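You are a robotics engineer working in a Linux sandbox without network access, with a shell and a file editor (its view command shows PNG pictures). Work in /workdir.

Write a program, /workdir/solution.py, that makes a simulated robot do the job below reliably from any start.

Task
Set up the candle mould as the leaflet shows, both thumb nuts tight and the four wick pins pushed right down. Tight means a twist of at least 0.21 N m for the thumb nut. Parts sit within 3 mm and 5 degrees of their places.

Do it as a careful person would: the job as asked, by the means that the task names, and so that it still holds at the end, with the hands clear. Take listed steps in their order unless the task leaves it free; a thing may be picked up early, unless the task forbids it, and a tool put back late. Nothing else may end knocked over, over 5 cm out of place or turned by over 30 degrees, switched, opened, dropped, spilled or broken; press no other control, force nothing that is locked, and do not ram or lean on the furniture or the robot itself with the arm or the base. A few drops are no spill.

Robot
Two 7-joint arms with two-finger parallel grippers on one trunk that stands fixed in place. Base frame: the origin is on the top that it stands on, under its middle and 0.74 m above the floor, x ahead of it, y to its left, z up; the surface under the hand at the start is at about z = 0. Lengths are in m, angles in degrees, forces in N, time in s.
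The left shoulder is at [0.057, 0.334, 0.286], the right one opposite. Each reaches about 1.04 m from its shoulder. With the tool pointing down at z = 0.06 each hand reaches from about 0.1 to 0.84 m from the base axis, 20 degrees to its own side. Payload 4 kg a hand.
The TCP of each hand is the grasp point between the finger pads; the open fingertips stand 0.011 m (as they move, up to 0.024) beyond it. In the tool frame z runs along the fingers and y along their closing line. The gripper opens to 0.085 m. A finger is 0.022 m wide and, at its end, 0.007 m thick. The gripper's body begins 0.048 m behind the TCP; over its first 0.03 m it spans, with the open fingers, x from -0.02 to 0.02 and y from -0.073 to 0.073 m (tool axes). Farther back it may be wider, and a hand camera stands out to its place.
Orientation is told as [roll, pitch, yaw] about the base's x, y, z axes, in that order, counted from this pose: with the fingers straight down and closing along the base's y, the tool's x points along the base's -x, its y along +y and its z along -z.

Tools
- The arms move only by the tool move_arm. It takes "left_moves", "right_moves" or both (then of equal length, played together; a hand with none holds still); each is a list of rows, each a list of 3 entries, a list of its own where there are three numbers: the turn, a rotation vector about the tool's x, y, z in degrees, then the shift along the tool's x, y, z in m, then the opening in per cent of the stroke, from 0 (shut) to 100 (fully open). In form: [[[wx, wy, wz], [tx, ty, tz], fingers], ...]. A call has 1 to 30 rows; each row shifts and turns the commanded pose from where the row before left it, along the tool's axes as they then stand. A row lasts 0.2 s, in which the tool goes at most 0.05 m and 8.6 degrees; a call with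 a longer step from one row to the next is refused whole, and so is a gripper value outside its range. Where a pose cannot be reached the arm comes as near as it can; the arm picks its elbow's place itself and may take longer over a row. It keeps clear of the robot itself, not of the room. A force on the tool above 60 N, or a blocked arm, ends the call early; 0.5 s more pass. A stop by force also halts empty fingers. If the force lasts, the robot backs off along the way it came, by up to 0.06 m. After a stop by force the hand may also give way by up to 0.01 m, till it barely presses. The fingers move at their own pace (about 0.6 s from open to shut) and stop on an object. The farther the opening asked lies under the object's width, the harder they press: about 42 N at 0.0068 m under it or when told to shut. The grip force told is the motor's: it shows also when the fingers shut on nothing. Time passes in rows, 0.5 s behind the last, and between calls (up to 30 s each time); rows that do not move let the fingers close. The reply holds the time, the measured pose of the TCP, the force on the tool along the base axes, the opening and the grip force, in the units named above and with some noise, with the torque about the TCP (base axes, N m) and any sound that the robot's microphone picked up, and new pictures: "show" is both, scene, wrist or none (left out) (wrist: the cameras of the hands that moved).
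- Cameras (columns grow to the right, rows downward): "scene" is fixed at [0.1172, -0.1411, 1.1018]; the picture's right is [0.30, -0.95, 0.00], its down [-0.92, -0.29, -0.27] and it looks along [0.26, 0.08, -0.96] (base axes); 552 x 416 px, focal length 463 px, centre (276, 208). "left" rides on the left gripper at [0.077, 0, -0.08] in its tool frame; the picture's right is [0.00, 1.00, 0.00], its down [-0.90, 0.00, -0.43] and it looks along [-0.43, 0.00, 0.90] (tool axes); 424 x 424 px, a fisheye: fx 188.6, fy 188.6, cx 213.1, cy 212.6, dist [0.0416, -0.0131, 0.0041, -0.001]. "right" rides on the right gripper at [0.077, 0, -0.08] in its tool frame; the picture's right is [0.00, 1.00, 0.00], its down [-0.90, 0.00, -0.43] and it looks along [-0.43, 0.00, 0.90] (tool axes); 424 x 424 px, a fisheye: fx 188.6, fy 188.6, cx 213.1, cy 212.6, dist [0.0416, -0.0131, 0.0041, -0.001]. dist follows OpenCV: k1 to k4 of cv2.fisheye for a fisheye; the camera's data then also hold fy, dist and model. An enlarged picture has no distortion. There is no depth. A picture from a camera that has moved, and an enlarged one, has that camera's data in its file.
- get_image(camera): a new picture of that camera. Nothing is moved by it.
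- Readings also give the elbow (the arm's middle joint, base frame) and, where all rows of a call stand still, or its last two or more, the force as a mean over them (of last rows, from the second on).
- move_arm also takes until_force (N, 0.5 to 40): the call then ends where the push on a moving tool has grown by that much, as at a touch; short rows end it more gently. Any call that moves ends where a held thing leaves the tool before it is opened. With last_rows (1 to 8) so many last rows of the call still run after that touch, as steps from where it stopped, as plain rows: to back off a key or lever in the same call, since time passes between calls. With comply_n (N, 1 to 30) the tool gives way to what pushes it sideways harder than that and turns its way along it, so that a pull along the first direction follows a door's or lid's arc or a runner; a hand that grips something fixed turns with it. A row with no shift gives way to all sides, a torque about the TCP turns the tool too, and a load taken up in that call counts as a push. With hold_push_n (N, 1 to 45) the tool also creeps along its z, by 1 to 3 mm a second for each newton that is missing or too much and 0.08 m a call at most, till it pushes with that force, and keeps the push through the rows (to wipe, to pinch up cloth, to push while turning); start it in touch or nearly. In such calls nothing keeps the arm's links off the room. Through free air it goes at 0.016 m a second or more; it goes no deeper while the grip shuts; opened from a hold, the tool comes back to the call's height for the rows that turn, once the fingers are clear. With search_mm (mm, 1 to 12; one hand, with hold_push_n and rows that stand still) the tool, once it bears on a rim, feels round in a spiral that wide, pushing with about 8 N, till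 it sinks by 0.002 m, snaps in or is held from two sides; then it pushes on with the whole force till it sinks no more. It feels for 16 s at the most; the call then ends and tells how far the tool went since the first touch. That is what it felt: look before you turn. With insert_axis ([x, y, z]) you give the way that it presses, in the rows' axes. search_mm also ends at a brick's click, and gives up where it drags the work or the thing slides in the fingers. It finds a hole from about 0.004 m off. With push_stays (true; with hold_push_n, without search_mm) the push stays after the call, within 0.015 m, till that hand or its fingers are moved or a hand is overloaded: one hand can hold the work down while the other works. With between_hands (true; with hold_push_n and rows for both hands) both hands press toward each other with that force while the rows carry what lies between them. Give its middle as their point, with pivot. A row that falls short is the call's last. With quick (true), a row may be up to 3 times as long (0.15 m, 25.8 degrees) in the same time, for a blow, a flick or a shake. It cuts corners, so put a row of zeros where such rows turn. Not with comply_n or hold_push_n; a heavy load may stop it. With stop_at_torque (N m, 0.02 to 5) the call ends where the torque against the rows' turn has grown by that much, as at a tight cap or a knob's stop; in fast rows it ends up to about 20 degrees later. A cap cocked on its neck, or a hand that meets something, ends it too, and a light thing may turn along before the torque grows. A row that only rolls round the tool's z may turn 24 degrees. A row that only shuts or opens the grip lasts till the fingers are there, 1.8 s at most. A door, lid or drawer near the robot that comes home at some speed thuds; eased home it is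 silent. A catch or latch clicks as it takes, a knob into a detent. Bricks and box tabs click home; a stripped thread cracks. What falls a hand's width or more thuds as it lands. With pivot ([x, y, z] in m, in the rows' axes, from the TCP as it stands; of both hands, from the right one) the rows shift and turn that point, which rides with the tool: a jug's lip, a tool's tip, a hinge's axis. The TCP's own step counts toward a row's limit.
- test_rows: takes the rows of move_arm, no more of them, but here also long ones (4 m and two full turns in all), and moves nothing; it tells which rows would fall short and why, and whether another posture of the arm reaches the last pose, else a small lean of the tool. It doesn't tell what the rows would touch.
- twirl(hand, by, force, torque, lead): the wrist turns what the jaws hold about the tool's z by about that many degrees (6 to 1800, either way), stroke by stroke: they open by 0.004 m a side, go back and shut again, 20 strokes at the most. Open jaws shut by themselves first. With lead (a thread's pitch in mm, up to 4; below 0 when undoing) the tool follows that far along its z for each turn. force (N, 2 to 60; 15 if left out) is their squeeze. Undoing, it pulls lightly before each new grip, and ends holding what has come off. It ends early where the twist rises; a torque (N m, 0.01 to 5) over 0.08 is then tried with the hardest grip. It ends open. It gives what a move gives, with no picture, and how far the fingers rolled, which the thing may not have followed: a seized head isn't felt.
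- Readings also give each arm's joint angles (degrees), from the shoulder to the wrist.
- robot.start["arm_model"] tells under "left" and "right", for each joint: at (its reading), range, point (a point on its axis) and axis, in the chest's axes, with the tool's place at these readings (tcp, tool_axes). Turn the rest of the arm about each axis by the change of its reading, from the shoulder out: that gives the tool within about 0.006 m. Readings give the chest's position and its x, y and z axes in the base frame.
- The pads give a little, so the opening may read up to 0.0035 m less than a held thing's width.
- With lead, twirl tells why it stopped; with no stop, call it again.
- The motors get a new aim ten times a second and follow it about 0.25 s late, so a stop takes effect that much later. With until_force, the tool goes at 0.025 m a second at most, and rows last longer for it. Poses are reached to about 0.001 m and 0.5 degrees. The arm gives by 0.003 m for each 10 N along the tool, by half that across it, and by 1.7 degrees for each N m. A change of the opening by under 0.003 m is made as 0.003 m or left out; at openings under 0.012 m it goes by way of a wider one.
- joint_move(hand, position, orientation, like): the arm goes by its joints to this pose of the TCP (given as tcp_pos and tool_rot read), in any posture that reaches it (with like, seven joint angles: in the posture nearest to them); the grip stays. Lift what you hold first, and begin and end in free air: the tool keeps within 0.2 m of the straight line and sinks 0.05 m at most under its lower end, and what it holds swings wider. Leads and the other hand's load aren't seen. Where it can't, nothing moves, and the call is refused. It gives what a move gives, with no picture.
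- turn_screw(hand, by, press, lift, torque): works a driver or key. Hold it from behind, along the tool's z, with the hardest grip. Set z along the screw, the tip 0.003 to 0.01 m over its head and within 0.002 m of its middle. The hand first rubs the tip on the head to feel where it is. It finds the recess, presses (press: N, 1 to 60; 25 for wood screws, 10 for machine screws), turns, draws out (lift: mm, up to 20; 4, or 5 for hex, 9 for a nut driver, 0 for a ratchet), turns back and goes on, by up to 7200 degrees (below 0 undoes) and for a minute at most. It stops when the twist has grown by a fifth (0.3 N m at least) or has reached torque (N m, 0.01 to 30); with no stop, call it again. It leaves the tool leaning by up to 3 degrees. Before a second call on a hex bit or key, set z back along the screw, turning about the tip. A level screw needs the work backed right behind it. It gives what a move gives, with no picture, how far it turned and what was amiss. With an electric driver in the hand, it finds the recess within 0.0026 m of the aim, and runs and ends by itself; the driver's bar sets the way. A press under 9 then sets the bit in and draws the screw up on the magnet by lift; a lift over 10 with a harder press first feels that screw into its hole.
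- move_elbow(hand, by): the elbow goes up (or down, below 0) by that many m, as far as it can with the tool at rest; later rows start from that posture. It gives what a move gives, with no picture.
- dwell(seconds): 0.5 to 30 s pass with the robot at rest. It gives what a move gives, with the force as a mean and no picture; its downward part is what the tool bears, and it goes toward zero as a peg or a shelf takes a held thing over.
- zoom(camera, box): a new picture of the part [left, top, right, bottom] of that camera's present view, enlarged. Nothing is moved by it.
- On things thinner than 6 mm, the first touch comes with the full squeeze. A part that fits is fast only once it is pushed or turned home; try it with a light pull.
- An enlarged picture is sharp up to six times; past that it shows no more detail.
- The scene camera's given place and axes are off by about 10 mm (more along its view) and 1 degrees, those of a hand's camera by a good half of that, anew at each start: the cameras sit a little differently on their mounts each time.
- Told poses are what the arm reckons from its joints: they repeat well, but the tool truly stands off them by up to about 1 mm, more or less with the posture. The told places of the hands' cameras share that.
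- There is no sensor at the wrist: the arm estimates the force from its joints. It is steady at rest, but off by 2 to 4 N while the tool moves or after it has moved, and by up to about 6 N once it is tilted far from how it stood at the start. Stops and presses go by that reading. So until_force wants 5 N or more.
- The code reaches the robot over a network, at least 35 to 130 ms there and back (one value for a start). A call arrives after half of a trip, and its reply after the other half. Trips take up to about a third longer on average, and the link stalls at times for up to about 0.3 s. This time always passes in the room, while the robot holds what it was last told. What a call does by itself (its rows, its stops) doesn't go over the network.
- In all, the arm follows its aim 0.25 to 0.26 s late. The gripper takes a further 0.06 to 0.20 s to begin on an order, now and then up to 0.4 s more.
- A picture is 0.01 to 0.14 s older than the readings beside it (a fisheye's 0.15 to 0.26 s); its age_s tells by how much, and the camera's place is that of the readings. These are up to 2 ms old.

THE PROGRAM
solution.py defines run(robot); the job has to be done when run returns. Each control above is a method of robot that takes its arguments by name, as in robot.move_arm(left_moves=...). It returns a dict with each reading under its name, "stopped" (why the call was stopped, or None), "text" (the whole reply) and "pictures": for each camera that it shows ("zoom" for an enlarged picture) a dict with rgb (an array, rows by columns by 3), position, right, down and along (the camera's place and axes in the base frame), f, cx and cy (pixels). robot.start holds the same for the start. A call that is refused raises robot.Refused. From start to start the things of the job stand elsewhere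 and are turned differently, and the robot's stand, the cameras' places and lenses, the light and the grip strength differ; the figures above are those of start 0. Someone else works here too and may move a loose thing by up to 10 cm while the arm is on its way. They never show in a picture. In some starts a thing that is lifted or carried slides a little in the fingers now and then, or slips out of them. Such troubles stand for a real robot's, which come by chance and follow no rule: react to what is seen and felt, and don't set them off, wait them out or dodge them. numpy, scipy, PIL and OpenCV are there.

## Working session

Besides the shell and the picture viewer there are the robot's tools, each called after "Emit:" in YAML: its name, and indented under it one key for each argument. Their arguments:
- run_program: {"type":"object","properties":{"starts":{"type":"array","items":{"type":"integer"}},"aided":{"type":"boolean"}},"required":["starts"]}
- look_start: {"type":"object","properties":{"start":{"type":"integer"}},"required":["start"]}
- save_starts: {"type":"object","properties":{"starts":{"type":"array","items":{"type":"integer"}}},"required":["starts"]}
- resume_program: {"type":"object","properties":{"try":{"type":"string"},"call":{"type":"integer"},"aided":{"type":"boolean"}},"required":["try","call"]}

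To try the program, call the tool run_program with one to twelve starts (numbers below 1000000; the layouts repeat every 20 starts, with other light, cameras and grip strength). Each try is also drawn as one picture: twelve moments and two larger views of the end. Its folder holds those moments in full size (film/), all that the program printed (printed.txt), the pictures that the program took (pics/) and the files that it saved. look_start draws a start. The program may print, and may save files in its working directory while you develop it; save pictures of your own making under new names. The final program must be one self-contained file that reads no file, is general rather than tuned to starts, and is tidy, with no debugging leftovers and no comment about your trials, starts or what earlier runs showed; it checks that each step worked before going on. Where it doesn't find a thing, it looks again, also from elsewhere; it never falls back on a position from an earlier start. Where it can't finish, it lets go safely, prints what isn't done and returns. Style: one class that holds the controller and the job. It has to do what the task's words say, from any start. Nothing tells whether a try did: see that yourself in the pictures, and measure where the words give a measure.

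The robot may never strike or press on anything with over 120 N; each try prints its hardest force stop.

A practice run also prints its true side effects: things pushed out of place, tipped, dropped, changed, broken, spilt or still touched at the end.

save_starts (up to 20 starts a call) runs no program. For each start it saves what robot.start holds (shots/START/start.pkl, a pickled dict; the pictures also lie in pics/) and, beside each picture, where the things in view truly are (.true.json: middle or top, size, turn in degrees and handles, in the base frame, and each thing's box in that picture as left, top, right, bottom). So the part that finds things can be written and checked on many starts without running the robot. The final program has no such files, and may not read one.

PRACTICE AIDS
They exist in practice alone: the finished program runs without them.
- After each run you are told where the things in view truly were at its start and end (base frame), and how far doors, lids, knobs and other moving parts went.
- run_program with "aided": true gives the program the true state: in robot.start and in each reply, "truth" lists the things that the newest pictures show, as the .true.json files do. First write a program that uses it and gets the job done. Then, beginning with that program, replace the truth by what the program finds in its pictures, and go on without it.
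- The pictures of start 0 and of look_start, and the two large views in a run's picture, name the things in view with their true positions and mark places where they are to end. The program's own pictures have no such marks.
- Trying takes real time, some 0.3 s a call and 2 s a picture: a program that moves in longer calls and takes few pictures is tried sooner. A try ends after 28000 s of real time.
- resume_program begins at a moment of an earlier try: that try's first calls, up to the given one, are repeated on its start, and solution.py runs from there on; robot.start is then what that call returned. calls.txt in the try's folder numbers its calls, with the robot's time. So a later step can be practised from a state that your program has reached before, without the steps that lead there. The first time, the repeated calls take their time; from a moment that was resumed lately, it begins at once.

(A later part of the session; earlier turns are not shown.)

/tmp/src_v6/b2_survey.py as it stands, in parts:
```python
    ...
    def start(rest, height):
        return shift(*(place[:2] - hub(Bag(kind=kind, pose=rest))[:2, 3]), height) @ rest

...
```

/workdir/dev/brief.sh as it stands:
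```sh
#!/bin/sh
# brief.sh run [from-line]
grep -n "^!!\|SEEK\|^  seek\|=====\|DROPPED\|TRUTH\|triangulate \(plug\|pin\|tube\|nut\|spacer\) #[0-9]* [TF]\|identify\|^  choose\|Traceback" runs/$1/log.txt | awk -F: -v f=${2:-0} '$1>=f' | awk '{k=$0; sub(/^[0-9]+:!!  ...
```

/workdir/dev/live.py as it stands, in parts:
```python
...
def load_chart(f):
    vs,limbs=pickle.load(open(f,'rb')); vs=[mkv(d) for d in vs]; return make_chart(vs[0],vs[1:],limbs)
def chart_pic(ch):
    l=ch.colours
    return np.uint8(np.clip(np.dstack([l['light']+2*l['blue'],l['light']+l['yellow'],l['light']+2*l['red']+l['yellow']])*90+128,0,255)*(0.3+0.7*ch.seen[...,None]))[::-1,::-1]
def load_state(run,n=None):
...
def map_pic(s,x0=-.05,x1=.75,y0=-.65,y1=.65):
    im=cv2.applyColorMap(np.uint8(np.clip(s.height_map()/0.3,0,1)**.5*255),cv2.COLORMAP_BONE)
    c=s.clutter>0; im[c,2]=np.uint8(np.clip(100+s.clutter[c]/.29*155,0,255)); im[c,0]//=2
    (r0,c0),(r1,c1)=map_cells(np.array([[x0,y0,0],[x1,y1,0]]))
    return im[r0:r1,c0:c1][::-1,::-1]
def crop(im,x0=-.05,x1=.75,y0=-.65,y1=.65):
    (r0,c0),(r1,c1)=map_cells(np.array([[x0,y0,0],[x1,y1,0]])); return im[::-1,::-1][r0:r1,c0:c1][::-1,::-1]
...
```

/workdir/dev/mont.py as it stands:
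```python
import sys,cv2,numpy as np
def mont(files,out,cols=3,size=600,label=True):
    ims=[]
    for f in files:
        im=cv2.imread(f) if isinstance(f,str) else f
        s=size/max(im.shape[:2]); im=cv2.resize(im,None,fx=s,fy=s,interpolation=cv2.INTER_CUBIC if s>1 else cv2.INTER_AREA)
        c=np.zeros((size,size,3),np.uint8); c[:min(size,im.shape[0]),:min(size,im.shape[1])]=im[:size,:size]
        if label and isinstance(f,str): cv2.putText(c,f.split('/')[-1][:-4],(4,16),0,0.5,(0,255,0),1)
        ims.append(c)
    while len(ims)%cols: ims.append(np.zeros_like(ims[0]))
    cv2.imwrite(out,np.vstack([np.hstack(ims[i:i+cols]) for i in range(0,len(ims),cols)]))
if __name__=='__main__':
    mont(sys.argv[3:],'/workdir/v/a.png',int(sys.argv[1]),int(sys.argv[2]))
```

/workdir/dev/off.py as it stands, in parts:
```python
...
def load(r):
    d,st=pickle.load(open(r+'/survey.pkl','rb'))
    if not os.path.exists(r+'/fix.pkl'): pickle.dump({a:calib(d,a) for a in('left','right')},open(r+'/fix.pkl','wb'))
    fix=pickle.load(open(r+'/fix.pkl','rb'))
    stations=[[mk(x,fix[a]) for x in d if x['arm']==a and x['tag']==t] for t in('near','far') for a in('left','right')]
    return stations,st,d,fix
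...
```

```bash
cd /workdir && grep take_stock runs/020_start139/log.txt | cut -c250-700; dev/brief.sh 020_start139 0 170 | sed -n 14,90p; python - <<'E'
import pickle
st=pickle.load(open('/workdir/runs/020_start139/start.pkl','rb'))
for t in st['truth']: print(t['name'],t.get('centre'),t.get('size'),t.get('turn'))
E
```

```text
4.6 -137.8]1.72 plu[342.6 248. ]1.70 nut[ 543.1 -361.4]1.87 nut[ 411.8 -322.4]1.82 spa[ 263.1 -120.2]1.77 spa[ 498.2 -261. ]1.46
4.6 -137.8]1.72 plu[342.6 248. ]1.70 nut[ 543.1 -361.4]1.87 nut[ 411.8 -322.4]1.82 spa[ 263.1 -120.2]1.77 spa[ 498.2 -261. ]1.46 pin[ 590.4 -247.6]1.79 pin[ 576. -246.]1.50 pin[ 606. -272.]1.50 pin[ 617.1 -275.4]1.38
245: choose 1s left cost 1.1 pick 0.0 put 0.0 w40 tilt 0 tube at [ 10. 100.5 0. ] lean 0
279: install 7s tube 30 done at call 310, t 495, real 1222 cpu 131
280: choose 1s left cost 2.4 pick 1.0 put 0.0 w40 tilt 0 tube at [106.1 -10.9 0. ] lean 0
312: install 4s tube 90 done at call 341, t 547, real 1333 cpu 135
313: choose 0s right cost 2.8 pick 0.0 put 1.0 w54 tilt 0 plate at [ 300.6 -428. 1.5] lean 1
359: install 6s plate 0 done at call 390, t 621, real 1551 cpu 140
360: choose 2s right cost 0.3 pick 0.0 put 0.0 w20 tilt 0 spacer at [ 498.2 -261. 0. ] lean 0
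389: install 5s spacer -137.5 done at call 417, t 659, real 1640 cpu 145
390: choose 1s left cost 2.0 pick 0.0 put 0.0 w20 tilt 0 spacer at [ 173.2 -123.8 0. ] lean 0
422: install 5s spacer 137.5 done at call 448, t 720, real 1777 cpu 150
423: choose 1s left cost 13.4 pick 8.5 put 0.0 w20 tilt 20 bar at [442.4 -53.4 11.8] lean 0
458: install 5s bar 0 done at call 484, t 767, real 1903 cpu 154
459: choose 2s right cost 1.3 pick 0.0 put 0.0 w30 tilt 0 nut at [ 411.8 -322.4 0. ] lean 0
492: install 6s nut -137.5 done at call 515, t 842, real 2190 cpu 160
493: choose 1s right cost 0.9 pick 0.0 put 0.0 w30 tilt 0 nut at [ 543.1 -361.4 0. ] lean 0
523: install 4s nut 137.5 done at call 542, t 906, real 2456 cpu 164
524: choose 61s left cost 26.0 pick 12.0 put 0.0 w14 tilt -60 pin at [ 576. -246. 6.] lean 0
560:!! lower: the pin has slipped out
570:!! install: the pin is not on its seat
571: SEEK pin [ 416.8 -136.3 18.6]
574: identify pin #592 at [ 416.8 -136.3 18.6] floor 154 cpu 0 None
596: triangulate pin #620 True [ 523.5 -102.9 9.2] lean 88
597: seek 9s pin [ 416.8 -136.3 18.6] missing 0
598: choose 2s right cost 1.3 pick 1.0 put 0.0 w14 tilt 0 pin at [ 590.5 -247.6 6. ] lean 0
602:!! fetch: the pin is not where it was
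605: SEEK pin [ 590.4 -247.6 151.5]
608: identify pin #636 at [ 590.4 -247.6 151.5] floor 0 cpu 0 [ 618.7 -274.2 151.5] lean 1 askew False m0.94 n71
627: triangulate pin #660 False [ 444.4 -716.2 82.7] lean 58
641: triangulate pin #672 False [ 464.2 -840.1 9.9] lean 122
655: triangulate pin #684 False [ 501. -877.2 7.9] lean 100
672: triangulate pin #706 False [ 301.7 -661.6 132.2] lean 34
686: triangulate pin #718 False [ 302.5 -561.9 244.6] lean 21
700: triangulate pin #730 False [ 207.9 -549. 65. ] lean 48
719: triangulate pin #752 False [ 198.7 -533.1 160.4] lean 78
733: triangulate pin #766 False [ 351.2 -622.2 190.3] lean 52
747: triangulate pin #778 False [ 465.8 -834.5 0.3] lean 90
754:!! go_over: no hand can get over a place
771: triangulate pin #808 False [ 232.4 -586.6 71.6] lean 40
785: triangulate pin #820 False [ 490.4 -935.3 -11.1] lean 79
799: triangulate pin #832 False [ 267.1 -564.8 168.8] lean 95
818: triangulate pin #854 False [-102.9 -254.4 103. ] lean 87
832: triangulate pin #868 False [ -47. -288.4 112. ] lean 76
848: triangulate pin #882 False [ 809.9 -330.5 138. ] lean 22
871: triangulate pin #912 False [ 147.9 -453.8 185.2] lean 106
887: triangulate pin #925 False [ 247.4 -522.3 189.7] lean 84
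903: triangulate pin #939 False [ 129.4 -464. 186.2] lean 100
933:!! travel: the right arm refuses the way
949: triangulate pin #987 False [ -21.9 -283.6 145.7] lean 60
965: triangulate pin #1000 False [-158.5 -132.3 139.3] lean 91
980: triangulate pin #1013 False [ -29.8 -263. 133.5] lean 46
1004: triangulate pin #1043 False [ 195.9 -477.2 159.5] lean 40
1021: triangulate pin #1057 False [ -80. -180.3 162.2] lean 58
1036: triangulate pin #1071 False [-112.1 -138. 189.3] lean 29
1060: triangulate pin #1103 False [ 137.9 -461.6 110.1] lean 72
1075: triangulate pin #1115 False [ 221.5 -496.1 164. ] lean 81
1090: triangulate pin #1129 False [ 895.8 -295.5 26.8] lean 70
1116: triangulate pin #1160 False [ -84.3 -265. 154.5] lean 51
1131: triangulate pin #1174 False [ -62.8 -203.9 223.3] lean 17
1147: triangulate pin #1187 False [ -47.8 -243.3 165.4] lean 47
1148: seek 195s pin [ 590.4 -247.6 151.5] missing 1
1149: choose 49s left cost 29.0 pick 12.0 put 0.0 w14 tilt 75 pin at [ 606. -272. 6.] lean 0
1169:!! locate_base: the mould is not where it was
1172: SEEK base [347. -79.4 -0.4]
1183: seek 16s base [347. -79.4 -0.4] missing False
1184: SEEK pin [163.2 440.3 12. ]
1189: identify pin #1254 at [163.2 440.3 12. ] floor 0 cpu 0 None
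1211: triangulate pin #1281 False [188.8 446.3 4.3] lean 85
1212:!! go_over: no hand can get over a place
1216: identify pin #1293 at [164. 348. 154.] floor 0 cpu 0 None
1217:!! travel: there is no free way for the left arm
1222:!! go_over: no hand can get over a place
1225: identify pin #1308 at [244. 2. 154.] floor 170 cpu 0 None
1228: identify pin #1312 at [426. 20. 154.] floor 0 cpu 0 None
1231: identify pin #1316 at [424. -22. 154.] floor 0 cpu 0 None
1254: triangulate pin #1336 False [-111.8 -187.1 137.1] lean 110
1269: triangulate pin #1349 False [ -28.2 -237.2 159.2] lean 72
1292: triangulate pin #1363 False [-167.7 -119.4 143.8] lean 91
mould base [0.346, -0.078, 0.083] [0.32, 0.085, 0.166] None
silicone plug [0.197, -0.237, 0.013] [0.04, 0.04, 0.026] None
mould tube [0.106, -0.01, 0.045] [0.04, 0.04, 0.09] None
wick pin [0.589, -0.248, 0.084] [0.014, 0.014, 0.155] None
silicone plug [0.342, 0.249, 0.013] [0.04, 0.04, 0.026] None
mould tube [0.179, 0.08, 0.045] [0.04, 0.04, 0.09] None
wick pin [0.617, -0.276, 0.084] [0.014, 0.014, 0.155] None
silicone plug [0.161, -0.069, 0.013] [0.04, 0.04, 0.026] None
mould tube [0.21, 0.145, 0.045] [0.04, 0.04, 0.09] None
wick pin [0.644, -0.303, 0.084] [0.014, 0.014, 0.155] None
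silicone plug [0.126, -0.139, 0.013] [0.04, 0.04, 0.026] None
mould tube [0.01, 0.101, 0.045] [0.04, 0.04, 0.09] None
wick pin [0.672, -0.331, 0.084] [0.014, 0.014, 0.155] None
pouring plate [0.3, -0.427, 0.007] [0.305, 0.054, 0.013] None
pin guide bar [0.442, -0.053, 0.017] [0.305, 0.02, 0.01] None
spacer [0.497, -0.261, 0.01] [0.02, 0.02, 0.02] None
```

```bash
cd /workdir && grep take_stock runs/020_start126/log.txt | cut -c1-700 | tail -2; dev/brief.sh 020_start126 0 170 | tail -50; grep take_stock runs/017_start126/log.txt | cut -c1-700 | tail -1; ls runs/020_start126 | grep -v "^f0\|^f1\|chart"
```

```text
  take_stock 29s 4 charts base [355.1 137.9   0. ][-0.   0.  87.4] pla[255.7 100.2]1.85 bar[462.5 103.1]1.88 pin[ 442.1 -182. ]1.92 pin[ 442.3 -221.2]1.82 pin[ 442.3 -260.1]1.78 pin[ 442.1 -143.2]1.66 tub[373.3 466.1]1.89 tub[225.7 408.9]1.78 tub[384.8 363.8]1.73 tub[483.  336.8]1.64 plu[275. 340.]1.50 plu[115.1 228.7]1.26 plu[557.  425.9]1.21 nut[ 357.5 -157.9]1.98 nut[373.8 -63.9]1.90 spa[ 209.8 -335.6]1.69 spa[ 240. -258.]1.50
  take_stock 5s 5 charts base [355.1 137.9   0. ][-0.   0.  87.4] pla[255.7 100.2]1.85 bar[462.5 103.1]1.88 pin[ 442.1 -182. ]1.92 pin[ 442.3 -221.2]1.82 pin[ 442.3 -260.1]1.78 pin[ 442.1 -143.2]1.66 tub[373.3 466.1]1.89 tub[225.7 408.9]1.78 tub[384.8 363.8]1.73 tub[483.  336.8]1.64 plu[275. 340.]1.50 plu[115.1 228.7]1.26 plu[557.  425.9]1.21 nut[ 357.5 -157.9]1.98 nut[373.8 -63.9]1.90 spa[ 209.8 -335.6]1.69 spa[ 240. -258.]1.50 plu[144.6 386.8]1.67
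188: install 18s plug 30 done at call 215, t 384, real 849 cpu 100
189: choose 11s left cost 9.8 pick 0.0 put 0.0 w40 tilt -15 tube at [225.7 408.9 0. ] lean 0 SPOT [142.3 123. ] lean 0
209: choose 11s left cost 17.4 pick 0.0 put 0.0 w40 tilt -30 plug at [144.6 386.8 0. ] lean 0 SPOT [301.9 523.1] lean 0
227: choose 1s left cost 5.5 pick 0.0 put 5.0 w33 tilt 0 plug at [302. 523.3 0. ] lean 0
258: install 30s plug 90 done at call 286, t 540, real 1151 cpu 130
260: choose 3s left cost 0.4 pick 0.0 put 0.0 w40 tilt 0 tube at [483. 336.8 0. ] lean 0
292: install 6s tube -90 done at call 317, t 587, real 1252 cpu 138
293: choose 2s left cost 0.5 pick 0.0 put 0.0 w40 tilt 0 tube at [384.8 363.8 0. ] lean 0
326: install 5s tube -30 done at call 349, t 634, real 1355 cpu 143
327: choose 2s left cost 0.7 pick 0.0 put 0.0 w40 tilt 0 tube at [373.3 466.1 0. ] lean 0
359: install 5s tube 30 done at call 380, t 679, real 1457 cpu 149
360: choose 1s right cost 1.9 pick 0.0 put 0.0 w40 tilt 0 tube at [142.3 123. 0. ] lean 0
394: install 4s tube 90 done at call 414, t 740, real 1577 cpu 153
395: choose 0s right cost 3.9 pick 2.5 put 1.0 w54 tilt 0 plate at [255.6 100.3 10. ] lean 1
406:!! fetch: the plate has slipped out
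411: SEEK plate [253.6 100.4 12. ]
419: seek 6s plate [253.6 100.4 12. ] missing 0
420: choose 1s left cost 7.3 pick 4.0 put 1.0 w54 tilt -10 plate at [264.8 100.2 10.9] lean 1
464: install 5s plate 0 done at call 497, t 846, real 1825 cpu 167
465: choose 2s left cost 0.6 pick 0.0 put 0.0 w20 tilt 0 spacer at [ 240. -258. 0.] lean 0
497: install 4s spacer -137.5 done at call 527, t 888, real 1938 cpu 171
498: choose 2s left cost 4.1 pick 0.0 put 0.0 w20 tilt 15 spacer at [ 209.8 -335.6 0. ] lean 0
530: install 5s spacer 137.5 done at call 557, t 935, real 2077 cpu 175
531: choose 0s left cost 1.5 pick 1.0 put 0.0 w20 tilt 0 bar at [462.6 103.1 11.7] lean 1
561: install 4s bar 0 done at call 590, t 973, real 2198 cpu 180
562: choose 2s left cost 0.9 pick 0.0 put 0.0 w30 tilt 0 nut at [ 357.5 -157.9 0. ] lean 0
596: install 4s nut -137.5 done at call 621, t 1038, real 2467 cpu 184
597: choose 9s left cost 9.7 pick 0.0 put 0.0 w30 tilt -15 nut at [373.8 -63.9 0. ] lean 0 SPOT [222.4 43. ] lean 0
615: choose 1s left cost 0.4 pick 0.0 put 0.0 w30 tilt 0 nut at [222.1 43.2 0. ] lean 0
619:!! fetch: the nut is not where it was
622: SEEK nut [222.1 43.2 8. ]
625: identify nut #648 at [222.1 43.2 8. ] floor 0 cpu 10 [215.6 41.9 11.9] lean 65 askew True m0.66 n80
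640: triangulate nut #648 True [216. 41.8 14.7] lean 66
641: seek 14s nut [222.1 43.2 8. ] missing 0
642: choose 17s right cost 17.5 pick 0.0 put 0.0 w30 tilt -45 nut at [223.3 42.6 11.4] lean 66 SPOT [142.4 43. ] lean 0
662: choose 1s left cost 2.0 pick 0.0 put 0.0 w30 tilt 0 nut at [142.5 43.5 0. ] lean 0
672:!! fetch: the nut is not where it was
677: SEEK nut [141.8 40.4 7.9]
680: identify nut #696 at [141.8 40.4 7.9] floor 0 cpu 9 None
694: identify nut #728 at [234. 40. 0.] floor 0 cpu 11 None
700: identify nut #736 at [ 466. -258. 0.] floor 0 cpu 10 None
711: identify nut #763 at [424. 320. 15.] floor 0 cpu 11 None
714: identify nut #767 at [460. 158. 0.] floor 0 cpu 9 None
724: identify nut #793 at [414. 34. 15.] floor 0 cpu 10 None
727: identify nut #797 at [416. 102. 15.] floor 0 cpu 11 None
732: identify nut #804 at [424. 256. 15.] floor 0 cpu 11 None
740: identify nut #821 at [472. 98. 0.] floor 0 cpu 11 None
743: identify nut #825 at [ 80. -10. 15.] floor 0 cpu 4 [ 78.3 -10.4 7.9] lean 0 askew False m0.80 n103
744: seek 132s nut [141.8 40.4 7.9] missing 0
745:!! choose: no nut can be reached
  take_stock 12s 4 charts True base [354.  137.7   0. ][-0.  -0.  87.3] pla[254.3  99.6]2.11 bar[461.  103.7]2.06 pin[ 441.1 -143. ]2.06 pin[ 441.1 -180.9]1.95 pin[ 441.1 -219.5]1.72 pin[ 441.8 -258.9]1.26 tub[372.9 465.4]2.13 tub[224.8 406.2]2.10 tub[482.3 335.3]2.06 tub[384.7 363. ]2.02 plu[145.5 383.4]1.72 nut[ 356.6 -157.9]2.22 nut[373.  -63.8]2.10 spa[ 208.9 -334.6]2.00 spa[ 239.6 -258. ]1.90
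calls.txt
film
film.png
i0124.jpg
i0124.pkl
i0648.jpg
i0648.pkl
i0696.jpg
i0696.pkl
i0728.jpg
i0728.pkl
i0736.jpg
i0736.pkl
i0763.jpg
i0763.pkl
i0767.jpg
i0767.pkl
i0793.jpg
i0793.pkl
i0797.jpg
i0797.pkl
i0804.jpg
i0804.pkl
i0821.jpg
i0821.pkl
i0825.jpg
i0825.pkl
log.txt
pics
printed.txt
solution.py
start.pkl
state0073.pkl
state0104.pkl
state0119.pkl
state0165.pkl
state0215.pkl
state0286.pkl
state0317.pkl
state0349.pkl
state0380.pkl
state0414.pkl
state0431.pkl
state0497.pkl
state0527.pkl
state0557.pkl
state0590.pkl
state0621.pkl
state0644.pkl
state0692.pkl
state0828.pkl
t0648.jpg
t0648.pkl
```

```bash
cd /workdir && sed -n 597,682p runs/020_start126/log.txt | cut -c1-220; python dev/mont.py 3 420 runs/020_start126/f0623.jpg runs/020_start126/f063*.jpg runs/020_start126/f064*.jpg runs/020_start126/i0648.jpg runs/020_start126/f068*.jpg runs/020_start126/f069*.jpg 2>&1 | tail -2; ls runs/020_start126/f06*
```

```text
  choose 9s left cost 9.7 pick 0.0 put 0.0 w30 tilt -15 nut at [373.8 -63.9   0. ] lean 0 SPOT [222.4  43. ] lean 0
      #622 t1049 move_ l  [347.7   0.6 225.1] [ -0.9  -1.7 -42.8] F[ 2.1 -1.  -2. ] T[ 29  31 -28] w41.1 g0 
      #623 t1056 joint l  [373.9 -64.8 225.3] [ -0.1 -15.2  90.1] F[ 2.6  0.1 -2.7] T[ 8 49 -8] w41.1 g0 
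    fit locate nut #625 [-0.9  0.1 -0.1][ 0. -0. -0.] m0.91 n129
      #626 t1058 move_ l  [373.3 -63.4 225.4] [  0.1 -14.7  90. ] F[ 3.  -1.4 -1.8] T[ 24  38 -16] w41.1 g0 
      #627 t1066 move_ l until=9 [373.  -63.9  56. ] [  0.  -15.2  90. ] F[ 3.5 -0.5  1.3] T[  3  63 -10] w41.1 g0 
    fit locate nut #628 [ 0.1  0.7 -0.2][ 0. -0.  0.] m0.84 n130
      #629 t1068 move_ l until=9 [372.9 -63.7  27.8] [ -0.1 -15.2  90. ] F[ 2.6 -0.2  1.4] T[10 65 -1] w41.1 g0 
      #630 t1069 move_ l  [372.9 -63.8  27.9] [  0.  -15.2  90. ] F[ 2.5 -0.3  1.7] T[10 65 -1] w29.2 g45 
      #631 t1070 move_ l  [373.2 -64.   47.3] [ -0.1 -15.2  90. ] F[ 1.6  0.2 -1.2] T[ 22  32 -18] w29.2 g45 
      #632 t1072 move_ l  [372.3 -62.9 228.8] [  0.  -15.2  90. ] F[ 0.9 -1.5 -2.3] T[ 39  23 -27] w29.2 g45 
      #633 t1075 joint l  [222.4  42.7 228. ] [ -0.2 -15.1 120.1] F[ 4.1 -1.5  0.5] T[37 55 -4] w29.2 g45 
    fit look_in_hand nut #635 [-1.4 -0.1  1.4][ 0.  -0.9 -0. ] m0.89 n126
      #636 t1084 move_ l until=9 [223.2  41.3  39.6] [  0.2 -13.9 120. ] F[3.3 1.  2.2] T[ 4 50  1] w29.2 g44 stopped in row 21 (left hand): TOUCH
      #637 t1085 move_ l until=6 [223.1  41.5  39.6] [  0.2 -14.  120. ] F[2.9 1.3 1.9] T[ -4  50 -17] w29.2 g44 stopped in row 3 (left hand): TOUCH
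      #638 t1086 move_ l  [223.1  41.5  39.5] [  0.2 -14.  120. ] F[3.2 1.1 1.3] T[ -7  55 -20] w39.3 g0 
      #639 t1087 move_ l  [223.2  41.5  59.9] [  0.2 -13.9 120. ] F[2.6 1.2 0.6] T[  4  44 -16] w39.3 g0 
      #640 t1089 move_ l  [223.8  40.7 224.8] [  0.1 -13.9 120. ] F[ 2.8  0.8 -0.4] T[16 40  3] w39.3 g0 
  choose 1s left cost 0.4 pick 0.0 put 0.0 w30 tilt 0 nut at [222.1  43.2   0. ] lean 0
      #641 t1091 move_ l  [223.6  40.6 224.3] [  0.1 -14.2 120. ] F[ 2.7  0.4 -1.1] T[ 22  50 -12] w42.3 g0 
      #642 t1093 joint l  [222.3  43.2 225.2] [  0.1  -0.2 120.1] F[ 2.8  0.5 -0.6] T[ -7  42 -18] w42.3 g0 
    fit locate nut #644 [-10.4  -1.3   0. ][ 0. -0.  0.] m0.24 n34
!! fetch: RuntimeError the nut is not where it was
!! take: RuntimeError the nut is not where it was
!! install: RuntimeError the nut is not where it was
  SEEK nut [222.1  43.2   8. ]
      #645 t1096 joint l  [222.4  43.1 225.2] [  0.1  -0.2 120.1] F[ 2.8  0.5 -0.6] T[ -6  41 -18] w42.3 g0 
      #647 t1098 move_ l  [222.4  43.1 225.2] [  0.1  -0.2 120.1] F[ 2.8  0.5 -0.6] T[ -6  42 -18] w85.2 g0 
    identify nut #648 at [222.1  43.2   8. ] floor 0 cpu 10 [215.6  41.9  11.9] lean 65 askew True m0.66 n80
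      #649 t1112 joint l  [361.9 413.1 323.3] [  0.2  -0.1 149.9] F[ 1.7 -0.9 -1.1] T[ 17  12 -26] w85.2 g0 
      #650 t1116 joint l  [ 55.4 593.5 420. ] [  0.1   0.1 180. ] F[ 1.5 -0.3  0.4] T[22 33 -7] w85.2 g0 
      #652 t1122 joint r  [ 402.6 -395.7  328.5] [   0.4   -0.6 -150. ] F[-2.2 -0.7  0.5] T[  1 -28  -1] w84.8 g0 
      #653 t1126 joint r  [215.7  42.3 225.3] [   0.     0.2 -120.1] F[-0.6 -0.6 -0.4] T[19 -5  0] w84.8 g0 
      #655 t1128 move_ r  [216.2  42.1 225.4] [  -0.1    0.2 -120.2] F[-0.6 -0.7 -0.4] T[18 -5  0] w84.8 g0 
      #657 t1134 joint r  [215.9  41.9 224.6] [  0.2   0.1 -30.3] F[-1.2  0.1  0.6] T[11 -3 -8] w84.8 g0 
      #659 t1135 move_ r  [215.9  41.9 224.6] [  0.2   0.1 -30.3] F[-1.2  0.   0.6] T[11 -3 -7] w84.8 g0 
    fit triangulate nut #648 [-0. -0. -0.][0. 0. 0.] m0.66 n80
    fit triangulate nut #648 [-0.1  0.7 -2.9][-0.1 -0.3  0. ] m0.59 n227
    fit triangulate nut #648 [ 0.   0.2 -0.1][ 0. -0.  0.] m0.59 n228
    fit triangulate nut #648 [-0.  -0.4  0.3][-0.1  0.   0. ] m0.57 n222
    fit triangulate nut #648 [-0.  -0.5  0.3][0.  0.1 0. ] m0.67 n83
    fit triangulate nut #656 [ 0.1  0.4 -0.1][0.  0.1 0. ] m0.57 n78
    fit triangulate nut #660 [-0.5 -0.   1. ][-0. -0. -0.] m0.64 n83
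    triangulate nut #648 True [216.   41.8  14.7] lean 66
  seek 14s nut [222.1  43.2   8. ] missing 0
  choose 17s right cost 17.5 pick 0.0 put 0.0 w30 tilt -45 nut at [223.3  42.6  11.4] lean 66 SPOT [142.4  43. ] lean 0
      #661 t1154 move_ r  [215.8  42.  224.6] [  0.2   0.1 -29.8] F[-1.2  0.1  0.5] T[ 8 -1 -3] w42.0 g0 
      #662 t1164 joint r  [204.3  44.  225. ] [  15.2   19.2 -161.5] F[-1.7  0.1  1.3] T[20  1 -2] w42.0 g0 
    fit locate nut #664 [ 0.4  0.5 -0. ][-0.   0.1 -0. ] m0.65 n84
      #665 t1166 move_ r  [203.8  44.8 225. ] [  15.2   19.2 -162. ] F[-1.3 -0.2  1.1] T[19  7  1] w41.7 g0 
      #666 t1172 move_ r until=9 [203.8  43.1  77. ] [  15.3   18.7 -161.6] F[-1.   0.5  3.1] T[21 17  5] w42.0 g0 
    fit locate nut #667 [0.7 0.4 2.3][ 0.  -0.3 -0.1] m0.73 n120
      #668 t1176 move_ r until=9 [205.2  44.7  35.2] [  15.5   19.2 -162.1] F[-1.2 -0.4  2.1] T[31 14 23] w42.0 g0 
      #669 t1176 move_ r  [205.2  44.7  35.2] [  15.5   19.1 -162.1] F[-1.4 -0.5  2.4] T[31 16 25] w29.9 g45 
      #670 t1178 move_ r  [205.1  44.8  55.6] [  15.4   19.1 -162.1] F[-0.5 -0.5  1.1] T[20 33 -4] w29.9 g45 
      #671 t1179 move_ r  [204.6  44.1 233.6] [  15.5   19.1 -162.1] F[ 0.1  0.1 -0.7] T[17 14  6] w29.6 g45 
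      #672 t1185 joint r  [144.5  54.9 226.3] [ -0.2 -45.  -99.7] F[ 0.3 -0.2 -0.2] T[10  3 -9] w29.6 g45 
    fit look_in_hand nut #674 [-0.5 -0.   0.6][ 0.1 -1.6 -0.1] m0.71 n109
    fit look_in_hand nut #674 [-0.5  0.1  0.6][ 0.1 -1.6 -0.1] m0.71 n114
    fit look_in_hand nut #674 [-0.6 -0.   0.6][ 0.1 -1.6 -0.1] m0.68 n113
      #675 t1195 move_ r until=9 [144.8  54.6  34.8] [   0.2  -43.4 -100. ] F[0.4 1.  0.8] T[-1  6  0] w29.6 g45 
      #676 t1196 move_ r until=6 [144.7  55.9  26.4] [   0.2  -43.4 -100. ] F[0.8 0.6 2.4] T[10 -2 -5] w29.6 g45 stopped in row 6 (right hand): TOUCH
      #677 t1198 move_ r  [144.7  55.8  26.2] [   0.2  -43.5 -100. ] F[0.9 0.9 1.9] T[12 -3 -5] w39.6 g0 
      #678 t1199 move_ r  [144.9  55.7  46.4] [   0.2  -43.4 -100. ] F[0.1 0.4 1.7] T[  6  -2 -15] w39.6 g0 
      #679 t1201 move_ r  [144.6  56.  225.2] [   0.2  -43.4 -100. ] F[ 1.3 -1.   1.5] T[ 34  19 -21] w39.6 g0 
  choose 1s left cost 2.0 pick 0.0 put 0.0 w30 tilt 0 nut at [142.5  43.5   0. ] lean 0
      #680 t1203 move_ l  [ 55.7 593.4 420. ] [  0.1   0.1 179.9] F[ 1.7 -0.5  0.3] T[30 36 -1] w41.7 g0 
      #681 t1208 joint r  [ 405.8 -365.9  345.1] [ -15.1  -15.9 -137.7] F[-0.4  0.3 -0.7] T[-14  26   4] w39.6 g0 
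      #682 t1212 joint r  [  62.3 -594.8  420.1] [  -0.2    0.  -179.9] F[-0.5 -1.3  0.2] T[18  4  0] w39.6 g0 
      #684 t1218 joint l  [354.2 372.5 320.8] [ -0.1  -0.3 124.7] F[2.3 1.  1.5] T[-22  47  -1] w41.7 g0 
      #685 t1223 joint l  [142.4  43.6 224.7] [ 0.  -0.1 70. ] F[3.2 0.1 1.2] T[  9  42 -22] w41.7 g0 
    fit locate nut #687 [-0.7 -3.1 -0.1][0. 0. 0.] m0.89 n124
      #688 t1225 move_ l  [141.4  39.8 224.9] [ 0.  -0.1 70. ] F[2.1 1.9 1.3] T[-5 51 -4] w41.7 g0 
      #689 t1233 move_ l until=9 [141.7  40.6  54. ] [ 0.  -0.1 70.1] F[ 1.9 -0.6  2.9] T[ 20  41 -10] w41.7 g0 
    fit locate nut #690 [ 1.8 -4.9 -0. ][-0.  0.  0.] m0.14 n22
!! fetch: RuntimeError the nut is not where it was
!! take: RuntimeError the nut is not where it was
!! install: RuntimeError the nut is not where it was
      #691 t1234 move_ l  [141.8  40.   74. ] [-0.1  0.  70.1] F[1.6 0.3 0.1] T[ -4  29 -22] w41.7 g0 
      #692 t1236 move_ l  [142.1  41.1 225.2] [-0.1  0.  70.1] F[ 2.8 -1.8 -0.7] T[ 42  61 -22] w41.7 g0 
  SEEK nut [141.8  40.4   7.9]
      #693 t1238 joint l  [142.1  41.  225. ] [ 0.1 -0.1 90.1] F[ 1.8 -1.1 -1.3] T[ 30  33 -11] w41.7 g0 
      #695 t1241 move_ l  [142.2  41.  225. ] [ 0.1  0.  90. ] F[ 1.8 -1.  -1.3] T[ 28  34 -11] w84.8 g0 
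    identify nut #696 at [141.8  40.4   7.9] floor 0 cpu 9 None
      #697 t1254 joint l  [355.8 374.  321.4] [ -0.1   0.  135. ] F[ 4.8 -2.3  0.5] T[30 68 -9] w84.8 g0 
      #698 t1259 joint l  [ 55.4 593.2 420. ] [  0.    0.  179.9] F[2.9 0.3 0.2] T[  8  42 -22] w84.8 g0 
               ^^^^^^^^
AttributeError: 'NoneType' object has no attribute 'shape'
runs/020_start126/f0604.jpg
runs/020_start126/f0605.jpg
runs/020_start126/f0605.pkl
runs/020_start126/f0608.jpg
runs/020_start126/f0615.jpg
runs/020_start126/f0617.jpg
runs/020_start126/f0621.jpg
runs/020_start126/f0621.pkl
runs/020_start126/f0625.jpg
runs/020_start126/f0628.jpg
runs/020_start126/f0635.jpg
runs/020_start126/f0644.jpg
runs/020_start126/f0644.pkl
runs/020_start126/f0656.jpg
runs/020_start126/f0656.pkl
runs/020_start126/f0660.jpg
runs/020_start126/f0660.pkl
runs/020_start126/f0664.jpg
runs/020_start126/f0664.pkl
runs/020_start126/f0667.jpg
runs/020_start126/f0674.jpg
runs/020_start126/f0687.jpg
runs/020_start126/f0690.jpg
runs/020_start126/f0690.pkl
```

```bash
cd /workdir && cat runs/020_start133/printed.txt | tail -5; python - <<'E'
import pickle
for r in ('020_start133','020_start149'):
    st=pickle.load(open(f'/workdir/runs/{r}/start.pkl','rb'))
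    for t in st['truth']:
        if t['name'] not in ('silicone plug','mould tube','wick pin'): print(r[-3:],t['name'],t.get('centre'),t.get('size'),t.get('turn_deg',t.get('yaw')))
E
grep -n "stopped\|blocked\|force on" runs/020_start133/log.txt runs/020_start149/log.txt | grep -v TOUCH | cut -c1-220 | head -20
```

```text
    if time.time()-_t0>MAXREAL[0]: raise SystemExit('real time is up')
                                   ^^^^^^^^^^^^^^^^^^^^^^^^^^^^^^^^^^^
SystemExit: real time is up

built 17 MB 726
133 mould base [0.392, 0.076, 0.083] [0.32, 0.085, 0.166] -92.0
133 pouring plate [0.255, 0.05, 0.019] [0.305, 0.054, 0.013] -90.0
133 pin guide bar [0.469, 0.053, 0.017] [0.305, 0.02, 0.01] -91.0
133 spacer [0.342, -0.336, 0.01] [0.02, 0.02, 0.02] -42.0
149 mould base [0.365, 0.34, 0.083] [0.32, 0.085, 0.166] -89.0
149 pouring plate [0.076, 0.569, 0.007] [0.305, 0.054, 0.013] 84.0
149 pin guide bar [0.474, 0.349, 0.017] [0.305, 0.02, 0.01] -89.0
149 spacer [0.292, 0.016, 0.01] [0.02, 0.02, 0.02] -124.0
runs/020_start133/log.txt:137:      #173 t286 joint r  [403.8 318.  229.4] [  0.   14.9 -84.2] F[ 1.7 -0.7  0.7] T[-14  17 -17] w0.0 g32 stopped (right hand): the held thing left the tool heard: thud
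```

View /workdir/runs/020_start133/film.png

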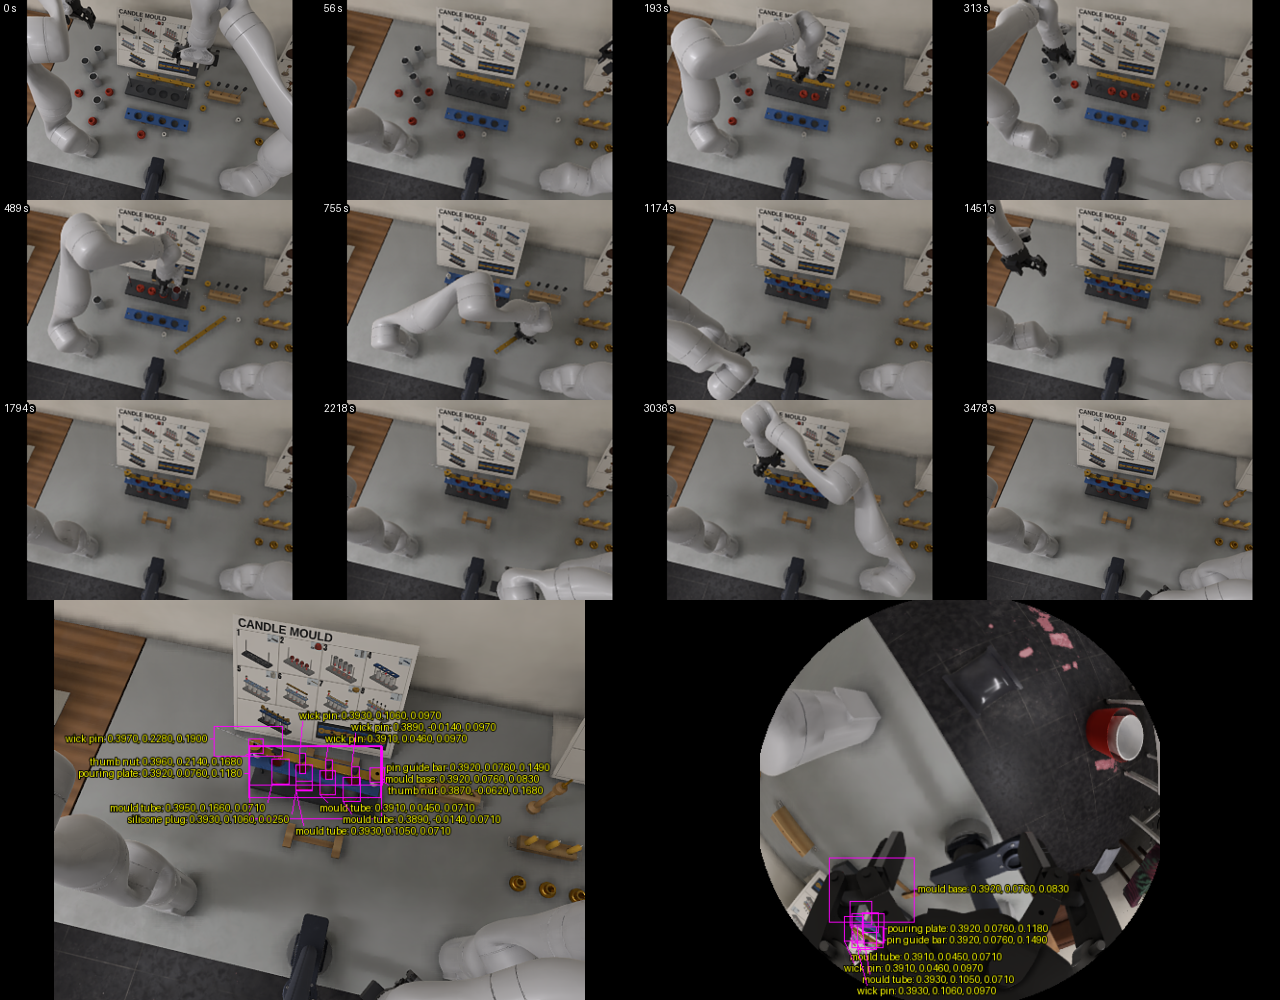

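```bash
cd /workdir && for r in 133 149; do echo $r; grep "joint [lr]" runs/020_start$r/log.txt | sed 's/\[/ /g;s/\]/ /g' | awk '$6<-430 && $7<400 {print $1,$2,$4,$5,$6,$7,$8,$9,$10,$11,$12,$13,$14}' | head -40; done; cat > dev/t37.py <<'E'
exec(open('/workdir/dev/live.py').read())
ims=[]
for run in sys.argv[1:]:
    d=f'/workdir/runs/{run}/'; fs=sorted(glob.glob(d+'state*')); s=load_state(run,int(fs[0][-8:-4]))
    m=map_pic(s,-.2,.9,-1,.9); t=crop(s.table[::-1,::-1],-.2,.9,-1,.9); m[t,1]=np.maximum(m[t,1],70)
    cs=[load_chart(f) for f in sorted(glob.glob(d+'chart*'))[:4]]
    ch=min(cs,key=lambda c:c.eye[1])
    ims.append(np.hstack([m,crop(chart_pic(ch),-.2,.9,-1,.9)]))
cv2.imwrite('/workdir/v/a.png',np.vstack(ims))
E
python dev/t37.py 020_start133 020_start149
```

```text
133
#174 t291 r 574.9 -442.5 380.9 3.2 7.1 -131. F 3.4 0.8 0.3
#454 t729 r 517. -452.1 371.7 0.2 -0.3 -155.3 F 0. 0.8 0.6
#716 t1146 r 490.6 -452.9 360.7 0.3 0.1 -164.2 F -0.6 0.8 0.1
#1032 t1730 r 626.5 -519.5 224.8 0.3 -0.1 -179.8 F -1.7 -0.6 0.4
#1036 t1738 r 625.9 -520.4 225.2 0. -0.1 90.1 F -3.5 -0.3 2.9
#1040 t1745 r 626.3 -520.3 225.4 -0.2 0. -0.1 F -0.7 1.7 2.5
#1049 t1763 r 482.7 -461.6 358.8 0.3 -0.1 -164.3 F 0.2 1. -0.4
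#1156 t1971 r 664.5 -546.5 227.2 0.3 0.2 -120.1 F -4.3 3.5 5.
#1161 t1981 r 664.8 -545.5 226. 0. 0.2 120. F -1.3 -1.1 6.1
#1165 t1989 r 664.1 -545.7 225.7 -0.3 -0.1 30.2 F -1.1 0.2 2.5
#1178 t2010 r 446. -460.7 345.7 0. 0.2 -164.3 F 0.8 1. 0.6
#1360 t2368 r 531.1 -458.4 377.6 -0.4 0.5 -149.6 F 1.4 -0.7 0.9
#1564 t2796 r 632.9 -479.2 225.2 0.1 -0.2 -179.8 F -3.2 -0.1 2.2
#1568 t2803 r 632.9 -479.4 225.7 -0.1 0.2 90.1 F -3.7 -0.5 3.5
#1572 t2811 r 633.2 -479.3 224.8 -0.2 -0.1 0.2 F -0.2 -1. 3.2
#1576 t2816 r 581.4 -431.6 225.3 -0.3 -0.2 30. F -0.2 -1.9 -0.1
#1580 t2825 r 581.2 -431.8 225.3 0.3 0. 149.8 F -0.3 -1.4 1.4
#1584 t2833 r 581. -431.4 224.8 -0.1 0.1 -120.1 F -0.9 -2. 1.7
#1592 t2846 r 443.3 -514.1 351.7 0.4 -0.4 -149.2 F -0.4 0.1 3.3
#1723 t3042 r 506.5 -452.3 366.6 -0.1 0.3 -149.2 F 0.1 0.1 1.5
#1899 t3349 r 604.3 -506.7 225.2 0.1 -0.1 -179.9 F -2.3 -0.8 0.6
#1903 t3357 r 604.8 -506.6 225. 0.1 -0.1 90. F -1.6 -0.4 1.1
#1907 t3364 r 604.4 -507.1 225. -0.1 -0.1 0. F -1.5 0.4 0.
149
#720 t1224 r 517.7 -453.7 371.8 0.3 -1.6 -119.3 F 1.3 -0.3 0.5
#1345 t2522 r 536.4 -464.8 381.3 -0.1 -1.1 -119.8 F -0.3 -0.1 1.5
#1707 t3342 r 408.6 -544.4 346.7 0.8 -0.8 -164.6 F -0.9 0.4 0.7
#1712 t3352 r 407. -545.9 345.8 -0.1 -0.1 -165. F 0.5 -0.5 0.1
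#1723 t3377 r 410.3 -543.6 347. -0.2 -1.2 -104.6 F -1.1 -0.9 0.1
#1728 t3387 r 407.5 -546.5 346.5 -0.1 0.1 -104.9 F 0.1 -1.1 2.2
```

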